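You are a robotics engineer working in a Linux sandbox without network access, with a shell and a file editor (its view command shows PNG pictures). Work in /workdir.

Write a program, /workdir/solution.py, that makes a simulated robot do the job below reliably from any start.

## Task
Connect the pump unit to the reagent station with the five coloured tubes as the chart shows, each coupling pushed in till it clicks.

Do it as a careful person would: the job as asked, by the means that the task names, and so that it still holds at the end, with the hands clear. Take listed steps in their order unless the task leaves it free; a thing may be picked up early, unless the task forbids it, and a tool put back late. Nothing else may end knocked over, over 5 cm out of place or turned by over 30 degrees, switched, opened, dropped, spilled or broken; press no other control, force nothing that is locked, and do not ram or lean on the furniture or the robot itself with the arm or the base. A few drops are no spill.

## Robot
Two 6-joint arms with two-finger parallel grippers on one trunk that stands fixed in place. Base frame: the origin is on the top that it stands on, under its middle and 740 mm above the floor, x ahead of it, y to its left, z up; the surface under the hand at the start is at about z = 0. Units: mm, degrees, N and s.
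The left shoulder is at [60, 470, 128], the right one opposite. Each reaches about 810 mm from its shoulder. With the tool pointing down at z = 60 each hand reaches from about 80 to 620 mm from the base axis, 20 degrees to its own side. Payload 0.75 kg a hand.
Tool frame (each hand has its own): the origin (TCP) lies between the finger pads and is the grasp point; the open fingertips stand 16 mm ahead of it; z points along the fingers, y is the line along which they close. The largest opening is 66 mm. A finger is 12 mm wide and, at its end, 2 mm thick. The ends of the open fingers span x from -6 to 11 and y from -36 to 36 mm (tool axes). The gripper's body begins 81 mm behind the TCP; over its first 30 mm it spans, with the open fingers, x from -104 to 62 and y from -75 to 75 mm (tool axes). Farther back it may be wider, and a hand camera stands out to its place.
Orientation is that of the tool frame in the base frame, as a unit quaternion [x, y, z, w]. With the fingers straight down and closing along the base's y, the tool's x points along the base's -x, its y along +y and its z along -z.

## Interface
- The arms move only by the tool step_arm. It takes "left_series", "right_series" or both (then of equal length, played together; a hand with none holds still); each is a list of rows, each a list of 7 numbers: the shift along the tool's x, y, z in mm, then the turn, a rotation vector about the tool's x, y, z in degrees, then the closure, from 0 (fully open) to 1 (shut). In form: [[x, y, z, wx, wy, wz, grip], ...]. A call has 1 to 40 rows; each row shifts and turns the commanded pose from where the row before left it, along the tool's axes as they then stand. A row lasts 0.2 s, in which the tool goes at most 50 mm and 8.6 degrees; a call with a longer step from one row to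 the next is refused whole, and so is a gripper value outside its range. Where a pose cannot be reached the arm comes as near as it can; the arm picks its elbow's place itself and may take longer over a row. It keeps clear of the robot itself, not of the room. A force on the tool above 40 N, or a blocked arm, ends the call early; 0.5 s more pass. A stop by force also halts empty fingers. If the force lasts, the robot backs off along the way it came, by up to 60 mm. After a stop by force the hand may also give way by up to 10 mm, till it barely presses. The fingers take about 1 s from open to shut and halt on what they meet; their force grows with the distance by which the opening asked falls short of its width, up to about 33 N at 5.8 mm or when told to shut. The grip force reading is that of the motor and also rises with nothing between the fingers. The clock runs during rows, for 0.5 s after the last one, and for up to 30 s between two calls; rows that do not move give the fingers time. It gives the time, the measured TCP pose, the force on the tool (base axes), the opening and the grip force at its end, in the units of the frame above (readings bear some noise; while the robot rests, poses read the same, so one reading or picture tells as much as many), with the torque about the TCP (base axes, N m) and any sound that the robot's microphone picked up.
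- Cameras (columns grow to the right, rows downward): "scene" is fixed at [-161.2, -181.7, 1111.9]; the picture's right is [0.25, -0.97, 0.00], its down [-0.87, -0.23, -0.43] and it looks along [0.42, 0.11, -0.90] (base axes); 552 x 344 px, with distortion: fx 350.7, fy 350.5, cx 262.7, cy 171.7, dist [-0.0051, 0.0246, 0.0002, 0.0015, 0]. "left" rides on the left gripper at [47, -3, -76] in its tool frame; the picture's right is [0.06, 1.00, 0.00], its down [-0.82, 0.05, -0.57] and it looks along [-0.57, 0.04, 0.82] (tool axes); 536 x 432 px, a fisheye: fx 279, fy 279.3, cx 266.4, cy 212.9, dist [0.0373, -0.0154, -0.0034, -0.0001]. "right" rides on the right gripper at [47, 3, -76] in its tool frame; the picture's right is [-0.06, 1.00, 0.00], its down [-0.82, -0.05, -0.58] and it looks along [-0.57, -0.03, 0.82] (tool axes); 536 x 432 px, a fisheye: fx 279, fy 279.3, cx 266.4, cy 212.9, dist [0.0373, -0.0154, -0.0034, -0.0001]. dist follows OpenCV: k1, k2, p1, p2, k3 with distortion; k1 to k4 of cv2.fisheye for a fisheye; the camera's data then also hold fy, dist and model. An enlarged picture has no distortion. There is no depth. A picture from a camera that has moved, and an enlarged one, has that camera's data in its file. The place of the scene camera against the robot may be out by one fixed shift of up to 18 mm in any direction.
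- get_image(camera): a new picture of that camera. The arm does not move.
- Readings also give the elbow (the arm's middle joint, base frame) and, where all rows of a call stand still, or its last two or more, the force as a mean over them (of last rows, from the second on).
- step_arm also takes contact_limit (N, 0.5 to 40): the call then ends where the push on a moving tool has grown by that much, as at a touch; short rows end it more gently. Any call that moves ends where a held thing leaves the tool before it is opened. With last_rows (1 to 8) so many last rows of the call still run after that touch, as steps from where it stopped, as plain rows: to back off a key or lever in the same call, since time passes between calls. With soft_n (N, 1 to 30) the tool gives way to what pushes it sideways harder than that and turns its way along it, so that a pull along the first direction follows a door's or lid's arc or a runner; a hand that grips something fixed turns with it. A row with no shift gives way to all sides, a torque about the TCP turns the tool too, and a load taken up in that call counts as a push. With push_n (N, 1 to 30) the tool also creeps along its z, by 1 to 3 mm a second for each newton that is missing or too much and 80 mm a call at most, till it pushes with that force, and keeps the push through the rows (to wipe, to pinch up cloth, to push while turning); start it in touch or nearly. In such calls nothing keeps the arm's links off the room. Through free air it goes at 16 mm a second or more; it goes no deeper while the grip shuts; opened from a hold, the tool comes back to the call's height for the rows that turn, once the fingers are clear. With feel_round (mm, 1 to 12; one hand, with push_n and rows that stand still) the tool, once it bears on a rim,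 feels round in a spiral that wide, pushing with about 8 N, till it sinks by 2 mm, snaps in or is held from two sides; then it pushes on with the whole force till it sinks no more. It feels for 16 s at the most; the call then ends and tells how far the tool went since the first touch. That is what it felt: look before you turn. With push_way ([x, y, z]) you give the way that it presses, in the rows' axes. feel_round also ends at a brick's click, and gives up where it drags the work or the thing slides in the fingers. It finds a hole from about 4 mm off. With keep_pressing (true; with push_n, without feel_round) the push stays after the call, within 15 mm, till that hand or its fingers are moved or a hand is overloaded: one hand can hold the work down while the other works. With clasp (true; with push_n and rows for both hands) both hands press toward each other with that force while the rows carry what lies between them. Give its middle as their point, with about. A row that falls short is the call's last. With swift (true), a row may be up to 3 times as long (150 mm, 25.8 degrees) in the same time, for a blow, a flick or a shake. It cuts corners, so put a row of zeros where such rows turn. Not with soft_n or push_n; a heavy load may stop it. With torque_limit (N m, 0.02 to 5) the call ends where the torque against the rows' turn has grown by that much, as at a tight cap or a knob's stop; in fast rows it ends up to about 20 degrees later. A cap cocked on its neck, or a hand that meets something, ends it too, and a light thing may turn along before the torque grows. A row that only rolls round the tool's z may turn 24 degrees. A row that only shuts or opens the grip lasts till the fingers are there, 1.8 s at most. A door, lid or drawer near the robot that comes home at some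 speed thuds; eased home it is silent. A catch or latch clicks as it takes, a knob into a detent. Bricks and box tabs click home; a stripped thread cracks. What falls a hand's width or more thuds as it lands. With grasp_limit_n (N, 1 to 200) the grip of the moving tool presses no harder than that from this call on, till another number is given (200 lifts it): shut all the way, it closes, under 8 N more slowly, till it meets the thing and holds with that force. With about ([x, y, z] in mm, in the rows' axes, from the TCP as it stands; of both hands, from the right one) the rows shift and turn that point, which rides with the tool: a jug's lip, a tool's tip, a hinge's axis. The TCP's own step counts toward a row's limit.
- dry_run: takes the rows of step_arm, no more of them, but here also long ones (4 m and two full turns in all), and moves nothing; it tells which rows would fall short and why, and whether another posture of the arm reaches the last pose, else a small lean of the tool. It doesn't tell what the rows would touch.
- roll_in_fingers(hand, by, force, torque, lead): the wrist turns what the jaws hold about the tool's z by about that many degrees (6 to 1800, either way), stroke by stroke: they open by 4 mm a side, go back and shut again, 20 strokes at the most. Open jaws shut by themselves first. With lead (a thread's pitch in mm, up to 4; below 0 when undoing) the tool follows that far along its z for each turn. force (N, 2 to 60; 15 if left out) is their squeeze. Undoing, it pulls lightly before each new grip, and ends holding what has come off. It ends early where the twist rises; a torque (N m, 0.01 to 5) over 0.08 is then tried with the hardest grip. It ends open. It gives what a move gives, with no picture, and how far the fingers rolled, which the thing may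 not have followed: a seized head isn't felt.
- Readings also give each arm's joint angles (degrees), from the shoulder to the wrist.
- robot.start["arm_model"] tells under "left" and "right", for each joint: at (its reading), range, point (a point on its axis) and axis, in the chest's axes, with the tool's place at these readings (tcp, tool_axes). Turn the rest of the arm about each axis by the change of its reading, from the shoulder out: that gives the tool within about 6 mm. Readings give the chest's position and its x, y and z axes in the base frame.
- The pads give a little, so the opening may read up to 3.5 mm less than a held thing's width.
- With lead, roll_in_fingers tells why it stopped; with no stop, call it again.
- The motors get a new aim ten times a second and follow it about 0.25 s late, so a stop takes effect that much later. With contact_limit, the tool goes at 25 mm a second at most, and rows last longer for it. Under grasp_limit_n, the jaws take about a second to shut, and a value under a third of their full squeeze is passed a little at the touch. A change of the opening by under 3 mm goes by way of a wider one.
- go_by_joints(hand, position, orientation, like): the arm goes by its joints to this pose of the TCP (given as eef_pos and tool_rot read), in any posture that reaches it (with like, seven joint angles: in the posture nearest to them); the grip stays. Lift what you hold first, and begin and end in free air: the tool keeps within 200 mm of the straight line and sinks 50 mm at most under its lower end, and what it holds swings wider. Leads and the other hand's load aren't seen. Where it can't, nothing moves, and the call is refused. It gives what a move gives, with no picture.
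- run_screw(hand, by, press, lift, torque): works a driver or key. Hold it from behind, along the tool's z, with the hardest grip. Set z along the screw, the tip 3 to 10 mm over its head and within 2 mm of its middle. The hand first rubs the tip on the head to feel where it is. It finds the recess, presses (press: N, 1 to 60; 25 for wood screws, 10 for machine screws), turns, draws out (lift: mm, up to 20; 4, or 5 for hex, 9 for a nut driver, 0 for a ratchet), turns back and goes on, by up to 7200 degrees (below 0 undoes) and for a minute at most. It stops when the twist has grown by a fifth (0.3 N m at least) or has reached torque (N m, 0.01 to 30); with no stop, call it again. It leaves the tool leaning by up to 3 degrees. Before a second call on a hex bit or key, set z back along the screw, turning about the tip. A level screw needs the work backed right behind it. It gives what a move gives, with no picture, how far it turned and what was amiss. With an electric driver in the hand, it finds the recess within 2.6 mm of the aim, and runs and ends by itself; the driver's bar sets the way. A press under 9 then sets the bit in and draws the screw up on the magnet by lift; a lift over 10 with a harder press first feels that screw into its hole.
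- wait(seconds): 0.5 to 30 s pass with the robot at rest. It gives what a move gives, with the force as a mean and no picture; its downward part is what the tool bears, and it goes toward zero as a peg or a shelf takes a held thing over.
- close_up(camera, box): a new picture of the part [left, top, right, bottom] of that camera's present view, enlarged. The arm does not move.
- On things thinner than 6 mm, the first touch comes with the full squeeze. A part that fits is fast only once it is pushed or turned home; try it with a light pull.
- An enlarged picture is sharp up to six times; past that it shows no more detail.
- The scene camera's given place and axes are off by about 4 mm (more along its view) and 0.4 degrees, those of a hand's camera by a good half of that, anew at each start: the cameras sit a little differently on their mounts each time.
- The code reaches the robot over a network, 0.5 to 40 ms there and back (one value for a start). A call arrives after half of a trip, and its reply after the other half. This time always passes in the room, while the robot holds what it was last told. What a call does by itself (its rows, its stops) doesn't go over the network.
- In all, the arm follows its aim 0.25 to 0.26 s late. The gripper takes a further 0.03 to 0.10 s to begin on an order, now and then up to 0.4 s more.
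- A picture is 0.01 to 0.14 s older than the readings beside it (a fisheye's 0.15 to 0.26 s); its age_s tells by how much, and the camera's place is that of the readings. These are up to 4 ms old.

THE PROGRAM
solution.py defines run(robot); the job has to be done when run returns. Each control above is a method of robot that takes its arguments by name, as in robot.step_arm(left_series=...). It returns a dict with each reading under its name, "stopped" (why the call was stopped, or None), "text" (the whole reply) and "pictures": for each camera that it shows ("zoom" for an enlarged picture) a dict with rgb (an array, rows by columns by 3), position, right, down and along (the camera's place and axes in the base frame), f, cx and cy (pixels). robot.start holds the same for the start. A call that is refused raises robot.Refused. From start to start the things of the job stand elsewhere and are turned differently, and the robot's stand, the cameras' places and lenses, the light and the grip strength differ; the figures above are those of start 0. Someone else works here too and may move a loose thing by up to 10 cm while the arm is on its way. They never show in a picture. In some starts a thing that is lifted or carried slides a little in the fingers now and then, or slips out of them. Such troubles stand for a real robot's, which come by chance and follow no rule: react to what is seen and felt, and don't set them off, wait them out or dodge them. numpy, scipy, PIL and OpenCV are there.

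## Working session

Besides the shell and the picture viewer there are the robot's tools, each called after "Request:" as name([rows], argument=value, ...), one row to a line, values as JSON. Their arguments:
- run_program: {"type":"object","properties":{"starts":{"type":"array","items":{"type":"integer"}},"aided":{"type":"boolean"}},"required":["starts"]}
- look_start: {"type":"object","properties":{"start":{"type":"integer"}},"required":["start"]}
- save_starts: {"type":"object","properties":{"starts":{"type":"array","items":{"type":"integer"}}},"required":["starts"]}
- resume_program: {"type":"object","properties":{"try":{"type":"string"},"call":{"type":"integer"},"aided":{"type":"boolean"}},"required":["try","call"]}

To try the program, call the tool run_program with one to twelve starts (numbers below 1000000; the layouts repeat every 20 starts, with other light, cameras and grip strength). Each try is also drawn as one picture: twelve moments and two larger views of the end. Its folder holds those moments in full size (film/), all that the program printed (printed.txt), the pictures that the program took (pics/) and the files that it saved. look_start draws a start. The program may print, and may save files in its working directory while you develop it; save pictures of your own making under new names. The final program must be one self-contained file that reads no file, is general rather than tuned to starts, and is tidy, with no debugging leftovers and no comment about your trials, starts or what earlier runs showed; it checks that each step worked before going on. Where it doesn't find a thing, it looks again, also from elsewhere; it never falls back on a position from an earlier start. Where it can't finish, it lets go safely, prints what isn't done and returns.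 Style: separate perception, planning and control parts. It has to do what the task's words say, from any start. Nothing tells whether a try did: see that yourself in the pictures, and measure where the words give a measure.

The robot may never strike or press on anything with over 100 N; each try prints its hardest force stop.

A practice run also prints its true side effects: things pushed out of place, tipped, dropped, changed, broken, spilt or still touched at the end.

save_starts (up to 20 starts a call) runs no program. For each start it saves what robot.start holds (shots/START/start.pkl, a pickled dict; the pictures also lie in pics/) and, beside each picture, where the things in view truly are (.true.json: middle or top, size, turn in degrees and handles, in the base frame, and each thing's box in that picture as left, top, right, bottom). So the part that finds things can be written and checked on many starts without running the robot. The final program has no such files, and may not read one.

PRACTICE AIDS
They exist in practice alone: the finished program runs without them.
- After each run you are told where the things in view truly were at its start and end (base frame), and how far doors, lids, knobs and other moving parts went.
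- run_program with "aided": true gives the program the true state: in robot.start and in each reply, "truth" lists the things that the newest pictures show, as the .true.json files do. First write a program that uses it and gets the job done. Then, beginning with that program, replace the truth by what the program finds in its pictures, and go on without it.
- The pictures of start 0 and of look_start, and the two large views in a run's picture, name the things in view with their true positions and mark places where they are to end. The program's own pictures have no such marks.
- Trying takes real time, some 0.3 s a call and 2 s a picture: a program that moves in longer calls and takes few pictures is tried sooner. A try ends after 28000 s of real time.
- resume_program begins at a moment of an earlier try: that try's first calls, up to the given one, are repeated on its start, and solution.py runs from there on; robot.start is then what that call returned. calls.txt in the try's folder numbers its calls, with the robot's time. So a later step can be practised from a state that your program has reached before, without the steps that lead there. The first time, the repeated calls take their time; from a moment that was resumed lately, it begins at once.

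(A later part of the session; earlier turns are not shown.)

```bash
cd /workdir && cat parts/20_coup* parts/25_fing* parts/30_ports*
```

```text
# ---------------------------------------------------------------- perception: couplings
# A coupling's frame: origin in the middle of its square body, x toward its white nose, z up.

BODY_HALF = np.array([14.0, 8.0, 8.0])
NOSE_TIP = 28.0
RELIEF_END = -24.0
TUBE_RADIUS = 2.5
LOOSE_SPREAD = (15, 15, 6, 15, 6, 25)


def rounded_box(half, radius):
    ways = np.array([unit(np.array(w, float)) for w in itertools.product(range(3), repeat=3) if any(w)])
    octant = half - radius + radius * ways
    return np.unique(np.vstack([octant * s for s in itertools.product((-1, 1), repeat=3)]).round(2), axis=0)


def lathe(*rings, corners=20):
    a = np.linspace(0, 2 * np.pi, corners, endpoint=False)
    return np.vstack([np.c_[np.full(len(a), x), r * np.cos(a), r * np.sin(a)] for x, r in rings])


BODY = rounded_box(BODY_HALF, 2.75)
RELIEF = lathe((-BODY_HALF[0], 4.3), (RELIEF_END, 3.65))
NOSE = lathe((BODY_HALF[0], 3.0), (NOSE_TIP - 0.5, 3.0), (NOSE_TIP + 0.2, 2.3))
STUB = lathe((RELIEF_END, TUBE_RADIUS), (RELIEF_END - 12, TUBE_RADIUS))
CORES = [lathe((-10, 5), (-3, 5), (3, 5), (10, 5), corners=6), lathe(*((x, 1.5) for x in (-17, -20, -23)), corners=4),
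         lathe(*((x, 1) for x in (18, 22, 26)), corners=4)]


class CouplingFinder:
    """Finds and fits couplings of one colour in one picture."""

    def __init__(self, view, colour):
        self.view, self.hidden = view, finger_hulls(view)
        self.tint, self.white = view.paint.tint(colour), view.paint.whiteness()
        other_tubes = (view.paint.chroma > 0.4) & (self.tint[..., 0] < 0.15)
        self.from_others = cv2.distanceTransform((~other_tubes).astype(np.uint8), cv2.DIST_L2, 3)

    def shown(self, pixels, margin):
        """Which pixels are in the picture and this far from the fingers and from tubes of other colours."""
        if not len(pixels):
            return np.zeros(0, bool)
        return uncovered(pixels, self.hidden, margin) & self.view.shows(pixels, 3) & (sample(self.from_others, pixels) > margin)

    def parts_at(self, pose, whole=False):
        """Field, outline points and normals of body, strain relief and nose; unless whole, only what the picture shows."""
        view, scale = self.view, self.view.scale_at(pose.p)
        body, relief, nose, stub = (hull_of(view, pose(part)) for part in (BODY, RELIEF, NOSE, STUB))
        from_ahead = pose.inv()(view.pose.p)[0] > BODY_HALF[0]
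        parts = []
        for field, part, covers in ((self.tint, BODY, [relief, stub] + [nose] * int(from_ahead)),
                                    (self.tint, RELIEF, [body, stub]), (self.white, NOSE, [body])):
            points, normals = outline(view, pose, part, max(0.7 * scale, 1.0))
            pixels = view.project(pose(points))
            free = uncovered(pixels, covers, 0.5 * scale) & (whole | self.shown(pixels, scale))
            parts.append((field, points[free], normals[free]))
        return parts

    def colouring(self, pose):
        """From -1 to 1 for body, strain relief and nose: how well what shows of each has the colour that it should."""
        eye, agreements = pose.inv()(self.view.pose.p), []
        for core, sign in zip(CORES, (1, 1, -1)):
            pixels = self.view.project(pose(core))
            shown = self.shown(pixels, 0)
            if core is not CORES[0]:
                sight = core + np.linspace(0, 40, 20)[:, None, None] * unit(eye)
                shown &= ~(np.abs(sight) < BODY_HALF + 1.2).all(-1).any(0)
            agreement = sign * np.clip((sample(self.tint, pixels)[:, 0] - 0.35) / 0.2, -1, 1)
            agreements.append(agreement[shown].sum() / max(shown.sum(), 4))
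        return np.array(agreements)

    def likeness(self, pose):
        """A quick measure of how much the picture looks like a coupling at about this pose."""
        scale, score = self.view.scale_at(pose.p), self.colouring(pose) @ (0.1, 0.15, 0.15)
        for (field, points, normals), gap, share in zip(self.parts_at(pose), (2.5, 1.8, 1.6), (1.0, 0.4, 0.5)):
            if len(points):
                score += share * contrast(field, self.view.project(pose(points)), normals, gap * scale)
        return score

    def fit(self, guess, spread, reaches=(5, 3, 2, 1.2, 0.8, 0.6), prior=None):
        """The fit from a guess. Its score is the share of the outline that was found, or 0 if the colours are wrong."""
        fit = fit_outline(self.view, self.parts_at, guess, spread, reaches, prior)
        body, relief, nose = self.colouring(fit.pose)
        if body > 0.1 and min(relief, nose) > -0.5 and relief + nose > -0.1 and fit.found[0] >= 20:
            whole = np.array([len(points) for _, points, _ in self.parts_at(fit.pose, True)])
            fit.score = fit.found @ (1, 1.5, 1.5) / ((0.7 * fit.shown + 0.3 * whole) @ (1, 1.5, 1.5))
        return fit

    def find(self, allowed, spread):
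        """All couplings that lie on the table at allowed places, as fits, the best first."""
        depth = cv2.distanceTransform((self.tint[..., 0] > 0.45).astype(np.uint8), cv2.DIST_L2, 5)
        peaks = np.argwhere((depth > 1.5) & (depth >= cv2.dilate(depth, np.ones((7, 7), np.uint8))))[:, ::-1]
        if not len(peaks):
            return []
        places = self.view.at_height(peaks, BODY_HALF[2])
        radii = depth[peaks[:, 1], peaks[:, 0]] * np.linalg.norm(places - self.view.pose.p, axis=1) / self.view.focal[0]
        keep = (radii > 4.5) & (radii < 16) & self.shown(peaks, 0) & allowed(places)
        tried, fits = [], []
        for place in places[keep][np.argsort(-radii[keep])]:
            if len(tried) < 25 and all(np.linalg.norm(place - other) > 7 for other in tried):
                tried.append(place)
                guesses = [level(*place, heading) for heading in range(0, 360, 20)]
                ranked = sorted(((self.likeness(guess), k) for k, guess in enumerate(guesses)), reverse=True)
                fits += [self.fit(guesses[k].nudged(np.array([0, 0, 0, roll, 0, 0])), spread)
                         for likeness, k in ranked[:3] if likeness > 0.4 for roll in (0, 40)]
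        return distinct(fit for fit in fits if fit.score > 0.5)

    def near(self, guess, allowed):
        """The pose of the loose coupling that shows best round a guessed pose, or None."""
        fit = self.fit(guess, LOOSE_SPREAD)
        fits = [fit] if fit.score > 0.8 else [fit, *self.find(allowed, LOOSE_SPREAD)]
        best = max(fits, key=lambda f: f.score - 0.002 * np.linalg.norm(f.pose.p - guess.p))
        return best.pose if best.score > 0.45 else None

    def in_fingers(self, guess):
        """The pose of a held coupling, which may have slid, tipped or rolled from the guess; or None."""
        best = None
        for x, z, roll, slope in itertools.product((0, -6, 6), (0, -4, 4), (0, 45), (0, -20, 20)):
            start = guess @ Pose(turn("y", slope) @ turn("x", roll), (x, 0, z))
            fit = self.fit(start, (5, 1.5, 4, 6, 10, 2), (3, 2, 1.2, 0.8, 0.6))
            if fit.score > (best.score + 0.03 if best else 0.3):
                best = fit
                if fit.support[0] > 0.88:
                    break
        return best and best.pose


def distinct(fits):
    """The fits without repeats, the best first."""
    kept = []
    for fit in sorted(fits, key=lambda f: -f.score):
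        if all(np.linalg.norm(fit.pose.p - other.pose.p) > 20 for other in kept):
            kept.append(fit)
    return kept
# ---------------------------------------------------------------- perception: the hand's own fingers

FINGER = np.array([[8.7, 0.1, 15.3], [8.7, 2.1, 15.3], [-1, 0.1, 14.7], [-1, 2.1, 14.7],
                   [20, 29, -43], [20, 6, -43], [-26.5, 7.1, -57], [-26.5, 25, -57]])
FINGERTIP = np.array([3.85, 0.0, 15.0])


def fingers(opening):
    """The corners of both fingers in the tool's frame."""
    one = FINGER + [0, max(opening, 0) / 2, 0]
    return [one, one * [1, -1, 1]]


def finger_hulls(view):
    return [hull_of(view, view.tool(finger)) for finger in fingers(view.opening)] if view.tool else []


def fingertip_shift(view):
    """How far the fingers stand from where the camera's data put them (tool axes), or None if they do not show."""
    dark = view.paint.darkness()

    def parts_at(pose):
        parts = []
        for finger in fingers(view.opening):
            points, normals = outline(view, pose, finger, 0.6 * view.scale_at(pose.p))
            near_tip = (points[:, 2] > -12) & view.shows(view.project(pose(points)), 5)
            parts.append((dark, points[near_tip], normals[near_tip]))
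        return parts

    fit = fit_outline(view, parts_at, view.tool, (3, 3, 3, 0.01, 0.01, 0.01), (5, 4, 2.5, 1.5, 0.8, 0.8))
    return view.tool.step_to(fit.pose)[:3] if min(fit.support) > 0.7 else None
# ---------------------------------------------------------------- perception: ports
# A unit's frame: origin in its middle port, x into the face, y to the robot's left, z up.

PORT_PITCH = 54.0
PORT_HEIGHT = 60.0
RING = lathe((0, 11.2), corners=60)


def port_place(index):
    """The place of a port in its unit's frame, counted from the left."""
    return np.array([0.0, (2 - index) * PORT_PITCH, 0.0])


def ring_centres(view):
    """Pixels of the middles of all dark grey rings round a darker hole."""
    grey = view.paint.image.mean(2)
    found = []
    for level in np.geomspace(50, 170, 10):
        contours, _ = cv2.findContours((grey < level).astype(np.uint8), cv2.RETR_LIST, cv2.CHAIN_APPROX_NONE)
        for contour in contours:
            if not 20 < len(contour) < 500:
                continue
            centre, (short, long), angle = cv2.fitEllipse(contour)
            if not 4 < short < 200 or long > 3.6 * short or any(np.hypot(*(f - centre)) < long / 2 for f in found):
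                continue
            axes = turn("z", angle)[:2, :2] * [short / 2, long / 2]
            radii = np.linalg.norm((contour[:, 0] - centre) @ np.linalg.inv(axes).T, axis=1)
            if np.abs(radii - 1).mean() * short / 2 > 0.3 + 0.008 * short:
                continue
            a = np.linspace(0, 2 * np.pi, 16, endpoint=False)
            circles = centre + np.array([0.12, 0.7, 1.35])[:, None, None] * (np.c_[np.cos(a), np.sin(a)] @ axes.T)
            hole, ring, face = np.median(sample(grey, circles), axis=1)
            if hole < 0.88 * ring and ring < 0.85 * face and np.median(sample(view.paint.chroma, circles)[1]) < 0.3:
                found.append(np.array(centre))
    return np.array(found).reshape(-1, 2)


def port_rows(points):
    """The poses of units whose five ports are all among the points, the best supported first."""
    guesses = []
        span = a - b
        if abs(np.linalg.norm(span) / PORT_PITCH - 4) < 0.5 and abs(span[0]) < 0.6 * span[1]:
            hits = np.linalg.norm((points[:, None] - np.linspace(a, b, 5)) / [15, 9, 9], axis=2) < 1
            if hits.any(0).all():
                guesses.append((hits.sum(), level(*(a + b) / 2, np.degrees(np.arctan2(-span[0], span[1])))))
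    rows = []
    for _, pose in sorted(guesses, key=lambda guess: -guess[0]):
        if all(np.linalg.norm(pose.p - other.p) > 5 * PORT_PITCH for other in rows):
            rows.append(pose)
    return rows


def refit_port(view, guess, hidden, reach, depth_spread):
    """A port's pose from the edge of its ring, which lies within reach of the guess; None if too little of that shows."""
    dark, scale = view.paint.darkness(), view.scale_at(guess.p)

    def parts_at(pose):
        points, normals = outline(view, pose, RING, 0.6 * scale)
        free = uncovered(view.project(pose(points)), hidden, 1.0 * scale)
        return [(dark, points[free], normals[free])]

    _, points, normals = parts_at(guess)[0]
    if len(points) < 18:
        return None
    shifts = np.array([(0, *yz) for yz in itertools.product(np.arange(-reach, reach + 0.1, 0.75), repeat=2)])
    edge = contrast(dark, view.project(guess(points + shifts[:, None])), normals, 1.2 * scale)
    hole = contrast(dark, view.project(guess(points * 0.33 + shifts[:, None])), normals, 1.5 * scale)
    start = guess @ Pose(None, shifts[np.argmax(edge + 0.3 * hole)])
    fit = fit_outline(view, parts_at, start, (depth_spread, 3, 3, 0.01, 0.01, 0.01), (1.8, 1.2, 0.8))
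    return fit.pose if fit.found[0] >= 18 and fit.support[0] > 0.5 else None
```

```bash
cd /workdir && cat parts/35_* parts/40_* parts/50_* parts/52_* parts/54_*
```

```text
# ---------------------------------------------------------------- perception: the chart
# The chart stands behind the pump. Each row has a coloured bar with a port's number before it and a port's name after it.

CHART = Pose(turn("y", 17), (200, 0, 130))
CHART_HALF_WIDTH, CHART_HEIGHT = 240, 280
ON_THE_BARS = {"pump": 90, "station": 0}
LABEL_ROW = (-14, -58)
GRAIN = 2


def flatten(view, plane, lefts, heights):
    """An upright picture of a part of the plane x = 0 of a frame, with GRAIN pixels to the millimetre."""
    y, z = np.meshgrid(np.arange(*lefts, -1 / GRAIN), np.arange(*heights, -1 / GRAIN))
    return sample(view.rgb, view.project(plane(np.stack([0 * y, y, z], -1))))


def ink(rgb):
    """How much darker than the paper round it each pixel is, from 0 to 1."""
    value = cv2.GaussianBlur(rgb.max(2).astype(np.float32), (0, 0), 0.7)
    paper = cv2.morphologyEx(value, cv2.MORPH_CLOSE, np.ones((20 * GRAIN + 1, 20 * GRAIN + 1), np.uint8))
    return 1 - value / (paper + 1)


def writing_beside(sheet, paint, colour, column, way):
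    """The writing next to the colour's bar, which crosses this column; way is -1 for its left end and 1 for its right."""
    tint = paint.tint(colour)[..., 0]
    across = tint[:, column - 20 * GRAIN:column + 20 * GRAIN].min(1)
    ridge = across - np.maximum(np.roll(across, 10 * GRAIN), np.roll(across, -10 * GRAIN))
    row = int(np.argmax(cv2.blur(ridge[:, None], (1, 4 * GRAIN))))
    if ridge[row] < 0.3 or not 20 * GRAIN < row < len(tint) - 20 * GRAIN:
        return None
    along = tint[row - 3 * GRAIN:row + 3 * GRAIN, column::way].max(0)
    end = int(np.argmax(along < 0.4 * across[row]))
    strip = ink(sheet)[row - 19 * GRAIN:row + 19 * GRAIN, column::way][:, end + 3 * GRAIN:]
    marks = strip > 0.5 * np.percentile(strip[:, :40 * GRAIN], 98)
    filled = np.flatnonzero(marks.any(0))
    if len(filled) < 6 * GRAIN:
        return None
    last = filled[np.argmax(np.diff(filled, append=np.inf) > 12 * GRAIN)]
    rows = np.flatnonzero(marks[:, :last + 1].any(1))
    return strip[max(rows[0] - GRAIN, 0):rows[-1] + GRAIN, max(filled[0] - GRAIN, 0):last + GRAIN][:, ::way]


def resemblance(writing, label):
    """The best correlation of a writing, at any size that fills a good part of the label, with that label."""
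    largest = min(np.divide(label.shape, writing.shape))
    sized = (cv2.resize(writing, None, fx=k, fy=k, interpolation=cv2.INTER_AREA) for k in np.geomspace(0.6, 0.98, 14) * largest)
    return max(cv2.matchTemplate(label, template, cv2.TM_CCOEFF_NORMED).max() for template in sized)


def read_chart(name, chart_view, face_view, units):
    """Each colour's port on one unit, found by matching the chart's writing with the ports' labels; None if unclear."""
    sheet = flatten(chart_view, units["pump"] @ CHART, (CHART_HALF_WIDTH, -CHART_HALF_WIDTH), (CHART_HEIGHT, 0))
    column, paint = (CHART_HALF_WIDTH - ON_THE_BARS[name]) * GRAIN, Paint(sheet)
    writings = [writing_beside(sheet, paint, colour, column, -1 if name == "pump" else 1) for colour in COLOURS]
    if any(writing is None for writing in writings):
        return None
    half = 0.55 * PORT_PITCH
    labels = [ink(flatten(face_view, units[name], port_place(k)[1] + np.array([half, -half]), LABEL_ROW)) for k in range(5)]
    scores = np.array([[resemblance(writing, label) for label in labels] for writing in writings])
    best, second = sorted(itertools.permutations(range(5)), key=lambda order: -scores[range(5), order].sum())[:2]
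    clear = np.median(scores[range(5), best]) > 0.7 and (scores[range(5), best] - scores[range(5), second]).sum() > 0.2
    return dict(zip(COLOURS, best)) if clear else None
# ---------------------------------------------------------------- perception: one frame for all cameras

WORK_AREA = np.array([[-60.0, -530.0], [540.0, 530.0]])
ARM_FEET = np.array([[60.0, 470.0], [60.0, -470.0]])
FOOT_RADIUS = 100.0
POLE_RADIUS = 48.0


def on_open_table(points):
    xy = points[..., :2]
    inside = np.all((xy > WORK_AREA[0]) & (xy < WORK_AREA[1]), axis=-1) & (np.linalg.norm(xy, axis=-1) > POLE_RADIUS)
    return inside & (np.linalg.norm(xy[..., None, :] - ARM_FEET, axis=-1).min(-1) > FOOT_RADIUS - 20)


class Sighting:
    """A thing seen by a camera: its place in that camera's axes, and how sure its distance is."""

    def __init__(self, arm, view, thing, local, distance_known):
        self.arm, self.view, self.thing = arm, view, thing
        self.way, self.distance = unit(local), np.linalg.norm(local)
        self.distance_weight = 1 / (1 + 0.02 * self.distance) if distance_known else 0.0


class Calibration:
    """Finds the joints' offsets, the scene camera's shift and the two units' places from shared sightings."""

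    def __init__(self, arms, scene):
        self.arms, self.scene = arms, scene
        self.scene_shift = np.zeros(6)
        self.couplings = {}
        self.units = {}
        self.sightings = []
        self.ring_views = []

    def add_view(self, view, arm=None):
        paint = Paint(view.rgb)
        hidden = finger_hulls(view) if arm else ()
        spread = (20, 20, 15, 4, 4, 30) if arm else (20, 20, 0.5, 1, 1, 30)
        for colour in COLOURS:
            for fit in find_couplings(view, paint, colour, hidden, on_open_table, spread)[:2]:
                if fit.score > 0.85:
                    key = (colour, fit.pose.p[1] > 0)
                    self.couplings.setdefault(key, level(*fit.pose.p[:2], BODY_HALF[2], fit.pose.heading))
                    self.sightings.append(Sighting(arm, view, key, view.pose.inv()(fit.pose.p), arm is not None))
        if arm:
            self.ring_views.append((arm, view, view.rays(ring_centres(view))))

    def camera(self, arm, view):
        if arm is None:
            return self.scene.nudged(self.scene_shift) @ view.in_lens
        return arm.chain.forward(view.angles + arm.offsets) @ arm.camera @ view.in_lens

    def place_of(self, thing):
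        if thing in self.couplings:
            return self.couplings[thing].p
        return self.units[thing[0]](port_place(thing[1]))

    def pack(self):
        units = [[*pose.p, pose.heading] for pose in self.units.values()]
        couplings = [pose.p[:2] for pose in self.couplings.values()]
        return np.concatenate([self.scene_shift, *(arm.offsets for arm in self.arms), *couplings, *units])

    def unpack(self, x):
        values = iter(x)

        def take(count):
            return np.fromiter(values, float, count)

        self.scene_shift = take(6)
        for arm in self.arms:
            arm.offsets = take(6)
        self.couplings = {key: Pose(pose.R, (*take(2), BODY_HALF[2])) for key, pose in self.couplings.items()}
        self.units = {name: level(*take(4)) for name in self.units}

    def misses(self):
        cameras, misses = {}, []
        for s in self.sightings:
            if id(s.view) not in cameras:
                cameras[id(s.view)] = self.camera(s.arm, s.view).inv()
            local = cameras[id(s.view)](self.place_of(s.thing))
            along = local @ s.way
            across = (local - along * s.way) / (0.6 + 0.003 * s.distance if s.arm else 0.6)
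            misses.append(across + s.way * (along - s.distance) * s.distance_weight)
        return np.reshape(misses, (-1, 3))

    def adjust(self):
        spread = np.r_[10, 10, 10, 0.4, 0.4, 0.4, np.tile([1.5, 1.0, 1.2, 3.5, 2.0, 2.5], len(self.arms))]
        start = self.pack()

        def residuals(x):
            self.unpack(x)
            misses = self.misses()
            damped = misses / (1 + (misses**2).sum(1, keepdims=True) / tolerance**2) ** 0.35
            heights = [(pose.p[2] - PORT_HEIGHT) / 2 for pose in self.units.values()]
            return np.r_[damped.ravel(), heights, x[:len(spread)] / spread, (x - start)[len(spread):] / 100]

        x = start
        for tolerance in (20.0, 2.5):
            x = least_squares(residuals, x, max_nfev=12, diff_step=None, xtol=1e-4).x
        self.unpack(x)

    def find_units(self):
        """Look for two rows of five evenly spaced rings; the left one is the pump's. Tells whether both were found."""
        seen = []
        for arm, view, rays in self.ring_views:
            camera = self.camera(arm, view)
            for ray in rays:
                way = camera.R @ ray
                if way[2] < -0.1:
                    distance = (PORT_HEIGHT - camera.p[2]) / way[2]
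                    seen.append((arm, view, ray * distance, camera.p + way * distance))
        rows = port_rows(np.array([s[3] for s in seen]).reshape(-1, 3))
        if len(rows) < 2:
            return False
        self.units = dict(zip(("pump", "station"), sorted(rows[:2], key=lambda row: -row.p[1])))
        self.sightings = [s for s in self.sightings if s.thing in self.couplings]
        for arm, view, local, place in seen:
            for thing in itertools.product(self.units, range(5)):
                miss = place - self.place_of(thing)
                if abs(miss[1]) < 18 and abs(miss[0]) < 25:
                    self.sightings.append(Sighting(arm, view, thing, local, False))
        return True

    def solve(self):
        """Fit everything to the sightings so far. Tells whether both units were found."""
        self.adjust()
        found = self.find_units()
        self.adjust()
        return found
# ---------------------------------------------------------------- planning: what to keep clear of

SIDE_WALLS = 565.0
NEAREST_FACE = 290.0
UNIT_BOXES = {"pump": [((0, -146, 0), (200, 146, 168)), ((-11, -130, 88), (0, 130, 132)), ((180, -210, 0), (320, 210, 520))],
              "station": [((0, -147, 0), (200, 147, 100)), ((25, -135, 0), (120, 135, 265))]}


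def box_points(low, high, spacing=16.0):
    """Points along the edges of a box."""
    ticks = [np.linspace(a, b, int(np.ceil((b - a) / spacing)) + 1) for a, b in zip(low, high)]
    points = np.array(list(itertools.product(*ticks)))
    return points[((points == low) | (points == high)).sum(1) >= 2]


HAND_BODY = np.vstack([box_points((-20, -75, -106), (20, 75, -80)), box_points((42, -11, -97), (62, 11, -74)),
                       Pose(turn("y", 28), (-86, 0, -118))(box_points((-22, -22, -15), (22, 22, 15)))])


def hand_points(opening):
    """Points on the gripper's hull, in the tool's frame."""
    share = np.linspace(0, 1, 8)[:, None, None]
    edges = [finger[:4] * (1 - share) + finger[[5, 4, 6, 7]] * share for finger in fingers(opening)]
    return np.vstack([HAND_BODY, *(e.reshape(-1, 3) for e in edges)])


class Box:
    def __init__(self, pose, low, high):
        self.half = (np.array(high) - low) / 2
        self.inward = (pose @ Pose(None, low + self.half)).inv()

    def distance(self, points):
        beyond = np.abs(self.inward(points)) - self.half
        return np.linalg.norm(np.maximum(beyond, 0), axis=-1) + np.minimum(beyond.max(-1), 0)


class Room:
    """The fixed things, and the couplings that have been plugged in."""

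    def __init__(self):
        self.units = [Box(Pose(), (NEAREST_FACE, -380, 0), (700, 380, 265))]
        self.plugs = {}

    @property
    def boxes(self):
        return [*self.units, *self.plugs.values()]

    def place_units(self, units):
        self.units = [Box(pose.shifted(-UP * pose.p[2]), *box) for name, pose in units.items() for box in UNIT_BOXES[name]]

    def add_plug(self, port):
        self.plugs[port] = Box(port, (RELIEF_END - BODY_HALF[0], -9, -9), (0, 9, 9))

    def remove_plug(self, port):
        del self.plugs[port]

    def hides(self, points, eye):
        """Which of the points have a box between them and the eye."""
        sight = points + np.linspace(0, 0.45, 60)[:, None, None] * (eye - points)
        return np.min([box.distance(sight) for box in self.boxes], axis=(0, 1)) < 0

    def distance(self, points):
        """How far each point is from the nearest thing other than the table."""
        xy = points[..., :2]
        feet = np.linalg.norm(xy[..., None, :] - ARM_FEET, axis=-1).min(-1) - FOOT_RADIUS
        return np.min([SIDE_WALLS + 8 - np.abs(points[..., 1]), np.linalg.norm(xy, axis=-1) - POLE_RADIUS,
                       np.maximum(feet, points[..., 2] - 130), *(box.distance(points) for box in self.boxes)], axis=0)

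    def clearance(self, chain, q, hand):
        """The least distance of an arm at these joint angles, with these points on its tool, from the room's things."""
        tool, joints, axes = chain.links(q)
        shoulder, elbow, wrist = joints[1], joints[2], joints[4]
        share = np.linspace(0, 1, 7)[:, None]
        middles = np.vstack([elbow + share * (wrist - elbow), wrist + share * 0.4 * (tool.p - wrist)])
        sideways = 45 * abs(axes[1, 1]) + 22 * abs(axes[1, 0])
        upper_arm = SIDE_WALLS + 8 - max(abs(elbow[1]), abs(shoulder[1])) - sideways
        return min(self.distance(tool(hand)).min(), self.distance(middles).min() - 38, upper_arm)
# ---------------------------------------------------------------- planning: ways for an arm

JOINT_MARGIN = 9.0
LEASH = 490.0
LEVER = np.array([5.0, 6.0, 5.0, 2.0, 3.0, 1.0])


class Blocked(Exception):
    """A move cannot be made, or was stopped on its way."""


def postures(chain, pose):
    """The joint angles for a pose with the elbow up and the wrist bent down, or None."""
    wrist = pose((0, 0, -200)) - chain.points[0]
    swing = np.sign(chain.axes[0, 2]) * np.degrees(np.arctan2(wrist[1], wrist[0]))
    for spin in (0, 120, -120):
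        q = chain.inverse(pose, (swing, 10, 110, 0, 70, spin))
        if q is not None:
            q = wrap(q)
            if q[4] > 12 and abs(q[3]) < 100 and chain.allows(q, JOINT_MARGIN):
                return q
    return None


def straight(chain, q, pose):
    """Joint angles along the straight line from q to a pose, or None if the arm cannot follow it."""
    start, path = chain.forward(q), [q]
    step = start.step_to(pose)
    count = int(max(1, np.ceil(np.linalg.norm(step[:3]) / 15), np.ceil(np.linalg.norm(step[3:]) / 6)))
    for k in range(1, count + 1):
        q = chain.inverse(start.nudged(step * k / count), q)
        if q is None or not chain.allows(q, JOINT_MARGIN - 3) or np.abs(q - path[-1]).max() > 25:
            return None
        path.append(q)
    return path


def swept(a, b):
    """Joint angles along the even turn of all joints from a to b."""
    return list(np.linspace(a, b, int(np.ceil(np.linalg.norm((b - a) * LEVER) / 18)) + 2))


def route(room, chain, q, goal, hand, heights, anchor=None):
    """A way from q to the goal's joint angles that is clear of the room and keeps the tool within these heights.

    With an anchor, where the other end of a carried tube is fixed, it also leaves that tube slack."""
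    start, end = chain.forward(q), chain.forward(goal)
    low, high = min(heights[0], start.p[2] - 2, end.p[2] - 2), max(heights[1], start.p[2] + 5, end.p[2] + 5)
    margin = min(8.0, room.clearance(chain, q, hand) - 1, room.clearance(chain, goal, hand) - 1)
    leash = anchor is not None and max(LEASH, *(np.linalg.norm(pose.p - anchor) + 5 for pose in (start, end)))

    def free(at):
        place = chain.forward(at).p
        slack = anchor is None or np.linalg.norm(place - anchor) < leash
        return slack and low < place[2] < high and room.clearance(chain, at, hand) > margin

    def leg(a, b):
        for path in (straight(chain, a, chain.forward(b)), swept(a, b)):
            if path and np.abs(path[-1] - b).max() < 1 and all(map(free, path)):
                return path
        return None

    direct = leg(q, goal)
    if direct:
        return direct
    side = np.sign(chain.points[0, 1])
    turned = chain.forward((q + goal) / 2).R
    stops = [postures(chain, Pose(R, (x, side * y, z))) for R in (turned, start.R, end.R) for x in (170, 230, 290, 360)
             for y in (60, 180, 300, 440) for z in np.linspace(low + 15, high - 15, 3)]
    stops = [s for s in stops if s is not None and free(s)]
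    stops.sort(key=lambda s: np.linalg.norm((s - q) * LEVER) + np.linalg.norm((goal - s) * LEVER))
    outs, backs = [], []
    for stop in stops:
        out, back = leg(q, stop), leg(stop, goal)
        if out and back:
            return out + back[1:]
        outs += [out] * bool(out)
        backs += [back] * bool(back)
    for out, back in itertools.product(outs[:8], backs[:8]):
        middle = leg(out[-1], back[0])
        if middle:
            return out + middle[1:] + back[1:]
    raise Blocked(f"no clear way to {end.p.round()}")
# ---------------------------------------------------------------- planning: grasps

HOVER = 55.0
BEST_PITCH = 38
LEAST_PLUG_PITCH = 30
ON_BODY, ON_RELIEF = -1.0, -21.0
SHIFT_COST = 25.0
COUPLING_LOW, COUPLING_HIGH = (RELIEF_END, -8, -8), (NOSE_TIP, 8, 8)


def upright(coupling):
    """The coupling's pose without any roll about its axis, and with its slope kept within bounds."""
    slope = np.clip(np.degrees(np.arcsin(coupling.R[2, 0])), -15, 15)
    return Pose(turn("z", coupling.heading) @ turn("y", -slope), coupling.p)


class Grasp:
    """A way to hold a coupling by the sides of its body or, where there is no room for that, of its strain relief.

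    The fingers lean toward the nose by pitch and round the coupling's axis by roll; a flipped hand has its camera
    over the nose. Only a hand that leans well toward the nose fits in front of a port."""

    def __init__(self, pitch, roll, flipped, opening, along=ON_BODY):
        self.pitch, self.roll, self.flipped, self.opening = pitch, roll, flipped, opening
        self.can_plug = pitch >= LEAST_PLUG_PITCH and not flipped and along == ON_BODY
        self.least_width = 12.0 if along == ON_BODY else 3.0
        self.hand = hand_points(opening)
        self.way_out = turn("x", roll) @ UP
        R = hand_pose((0, 0, 0), 0, pitch, roll).R @ turn("z", 180 * flipped)
        grip = Pose(R, np.array([along, 0, -0.5]) - R @ FINGERTIP)
        self.rise = max(0.0, 1 - BODY_HALF[2] - grip(self.hand)[:, 2].min())
        self.grip = grip.shifted(UP * self.rise)
        self.cost = (0.2 * abs(roll) + 0.1 * abs(pitch - BEST_PITCH) + 2 * flipped + 0.1 * (34 - opening) + self.rise
                     + SHIFT_COST * (not self.can_plug) + 10 * (along == ON_RELIEF))

    def at(self, coupling, height=0.0):
        return upright(coupling) @ self.grip.shifted(self.way_out * height)

    def held(self):
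        """The coupling's pose in the tool's frame once the pads have squared it up."""
        return Grasp(self.pitch, 0, self.flipped, self.opening).grip.inv()


def all_grasps():
    rolls = (0, 10, -10, 20, -20, 30, -30, 38, -38)
    ways = [*itertools.product((38, 30, 46, 15, 0, -15), rolls, (False, True), (34, 24)),
            *itertools.product((30, 15, 0), rolls, (False, True), (20, 15), [ON_RELIEF])]
    return sorted((grasp for grasp in itertools.starmap(Grasp, ways) if grasp.rise < 3), key=lambda grasp: grasp.cost)


GRASPS = all_grasps()


def approach(arm, grasp, coupling, margin):
    """The joint angles at the grasp, if the arm can come down to it with this clearance; else None."""
    if arm.room.distance(grasp.at(coupling)(grasp.hand)).min() < margin:
        return None
    above = postures(arm.chain, grasp.at(coupling, HOVER))
    way = above is not None and straight(arm.chain, above, grasp.at(coupling))
    return way[-1] if way and all(arm.room.clearance(arm.chain, q, grasp.hand) >= margin for q in way) else None


def turns_short_way(arm, q, grasp, coupling, port):
    """Whether the wrist can turn a coupling to its port without winding the tube round the hand."""
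    there = postures(arm.chain, port @ Pose(None, (-50, 0, 0)) @ grasp.held().inv())
    if there is None:
        return False
    turned = arm.side * ((there[5] - q[5]) - (there[0] - q[0]))
    return abs(turned - wrap(port.heading - coupling.heading)) < 150


def crowding(points, others, margin):
    """How far the points reach into this margin round the other couplings."""
    return sum(max(0.0, margin - Box(other, COUPLING_LOW, COUPLING_HIGH).distance(points).min()) for other in others)


def choose_grasp(arm, coupling, port, others):
    """The best grasp of a coupling, whether it can be plugged in from that grasp, and the cost of the choice."""
    best = (None, False, np.inf)
    for grasp in GRASPS:
        if grasp.cost >= best[2]:
            break
        q = approach(arm, grasp, coupling, -1.0)
        if q is not None:
            direct = grasp.can_plug and turns_short_way(arm, q, grasp, coupling, port)
            tight = max(0.0, 7 - arm.room.clearance(arm.chain, q, grasp.hand))
            cost = (grasp.cost + SHIFT_COST * (grasp.can_plug and not direct) + 0.7 * tight**2
                    + 3 * crowding(grasp.at(coupling)(grasp.hand), others, 4.0))
            if cost < best[2]:
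                best = (grasp, direct, cost)
    return best


def choose_spot(arm, grasp, coupling, port, others, anchor):
    """A place near by to which this grasp can take a coupling, and where it can be grasped for plugging in."""
    steps = np.arange(-180, 181, 20)
    moves = sorted(itertools.product(steps, steps, (0, -20, 20, -45, 45, -90, 90)), key=lambda m: np.hypot(*m[:2]) + abs(m[2]))
    easy, holding = GRASPS[0], arm.q
    for dx, dy, swing in moves:
        spot = level(coupling.p[0] + dx, coupling.p[1] + dy, BODY_HALF[2], coupling.heading + swing)
        if (anchor is not None and np.linalg.norm(spot.p - anchor) > LEASH) or arm.room.distance(spot.p) < 80:
            continue
        if crowding(spot(box_points((-45, -18, 0), (35, 18, 1), 9)), others, 8.0):
            continue
        q = approach(arm, easy, spot, 15.0)
        if q is not None and abs(q[5]) < 155 and turns_short_way(arm, q, easy, spot, port):
            down = approach(arm, grasp, spot, 8.0)
            if down is not None and abs(down[5] - holding[5]) < 150:
                return spot
    raise Blocked("no free place to put the coupling down")
```

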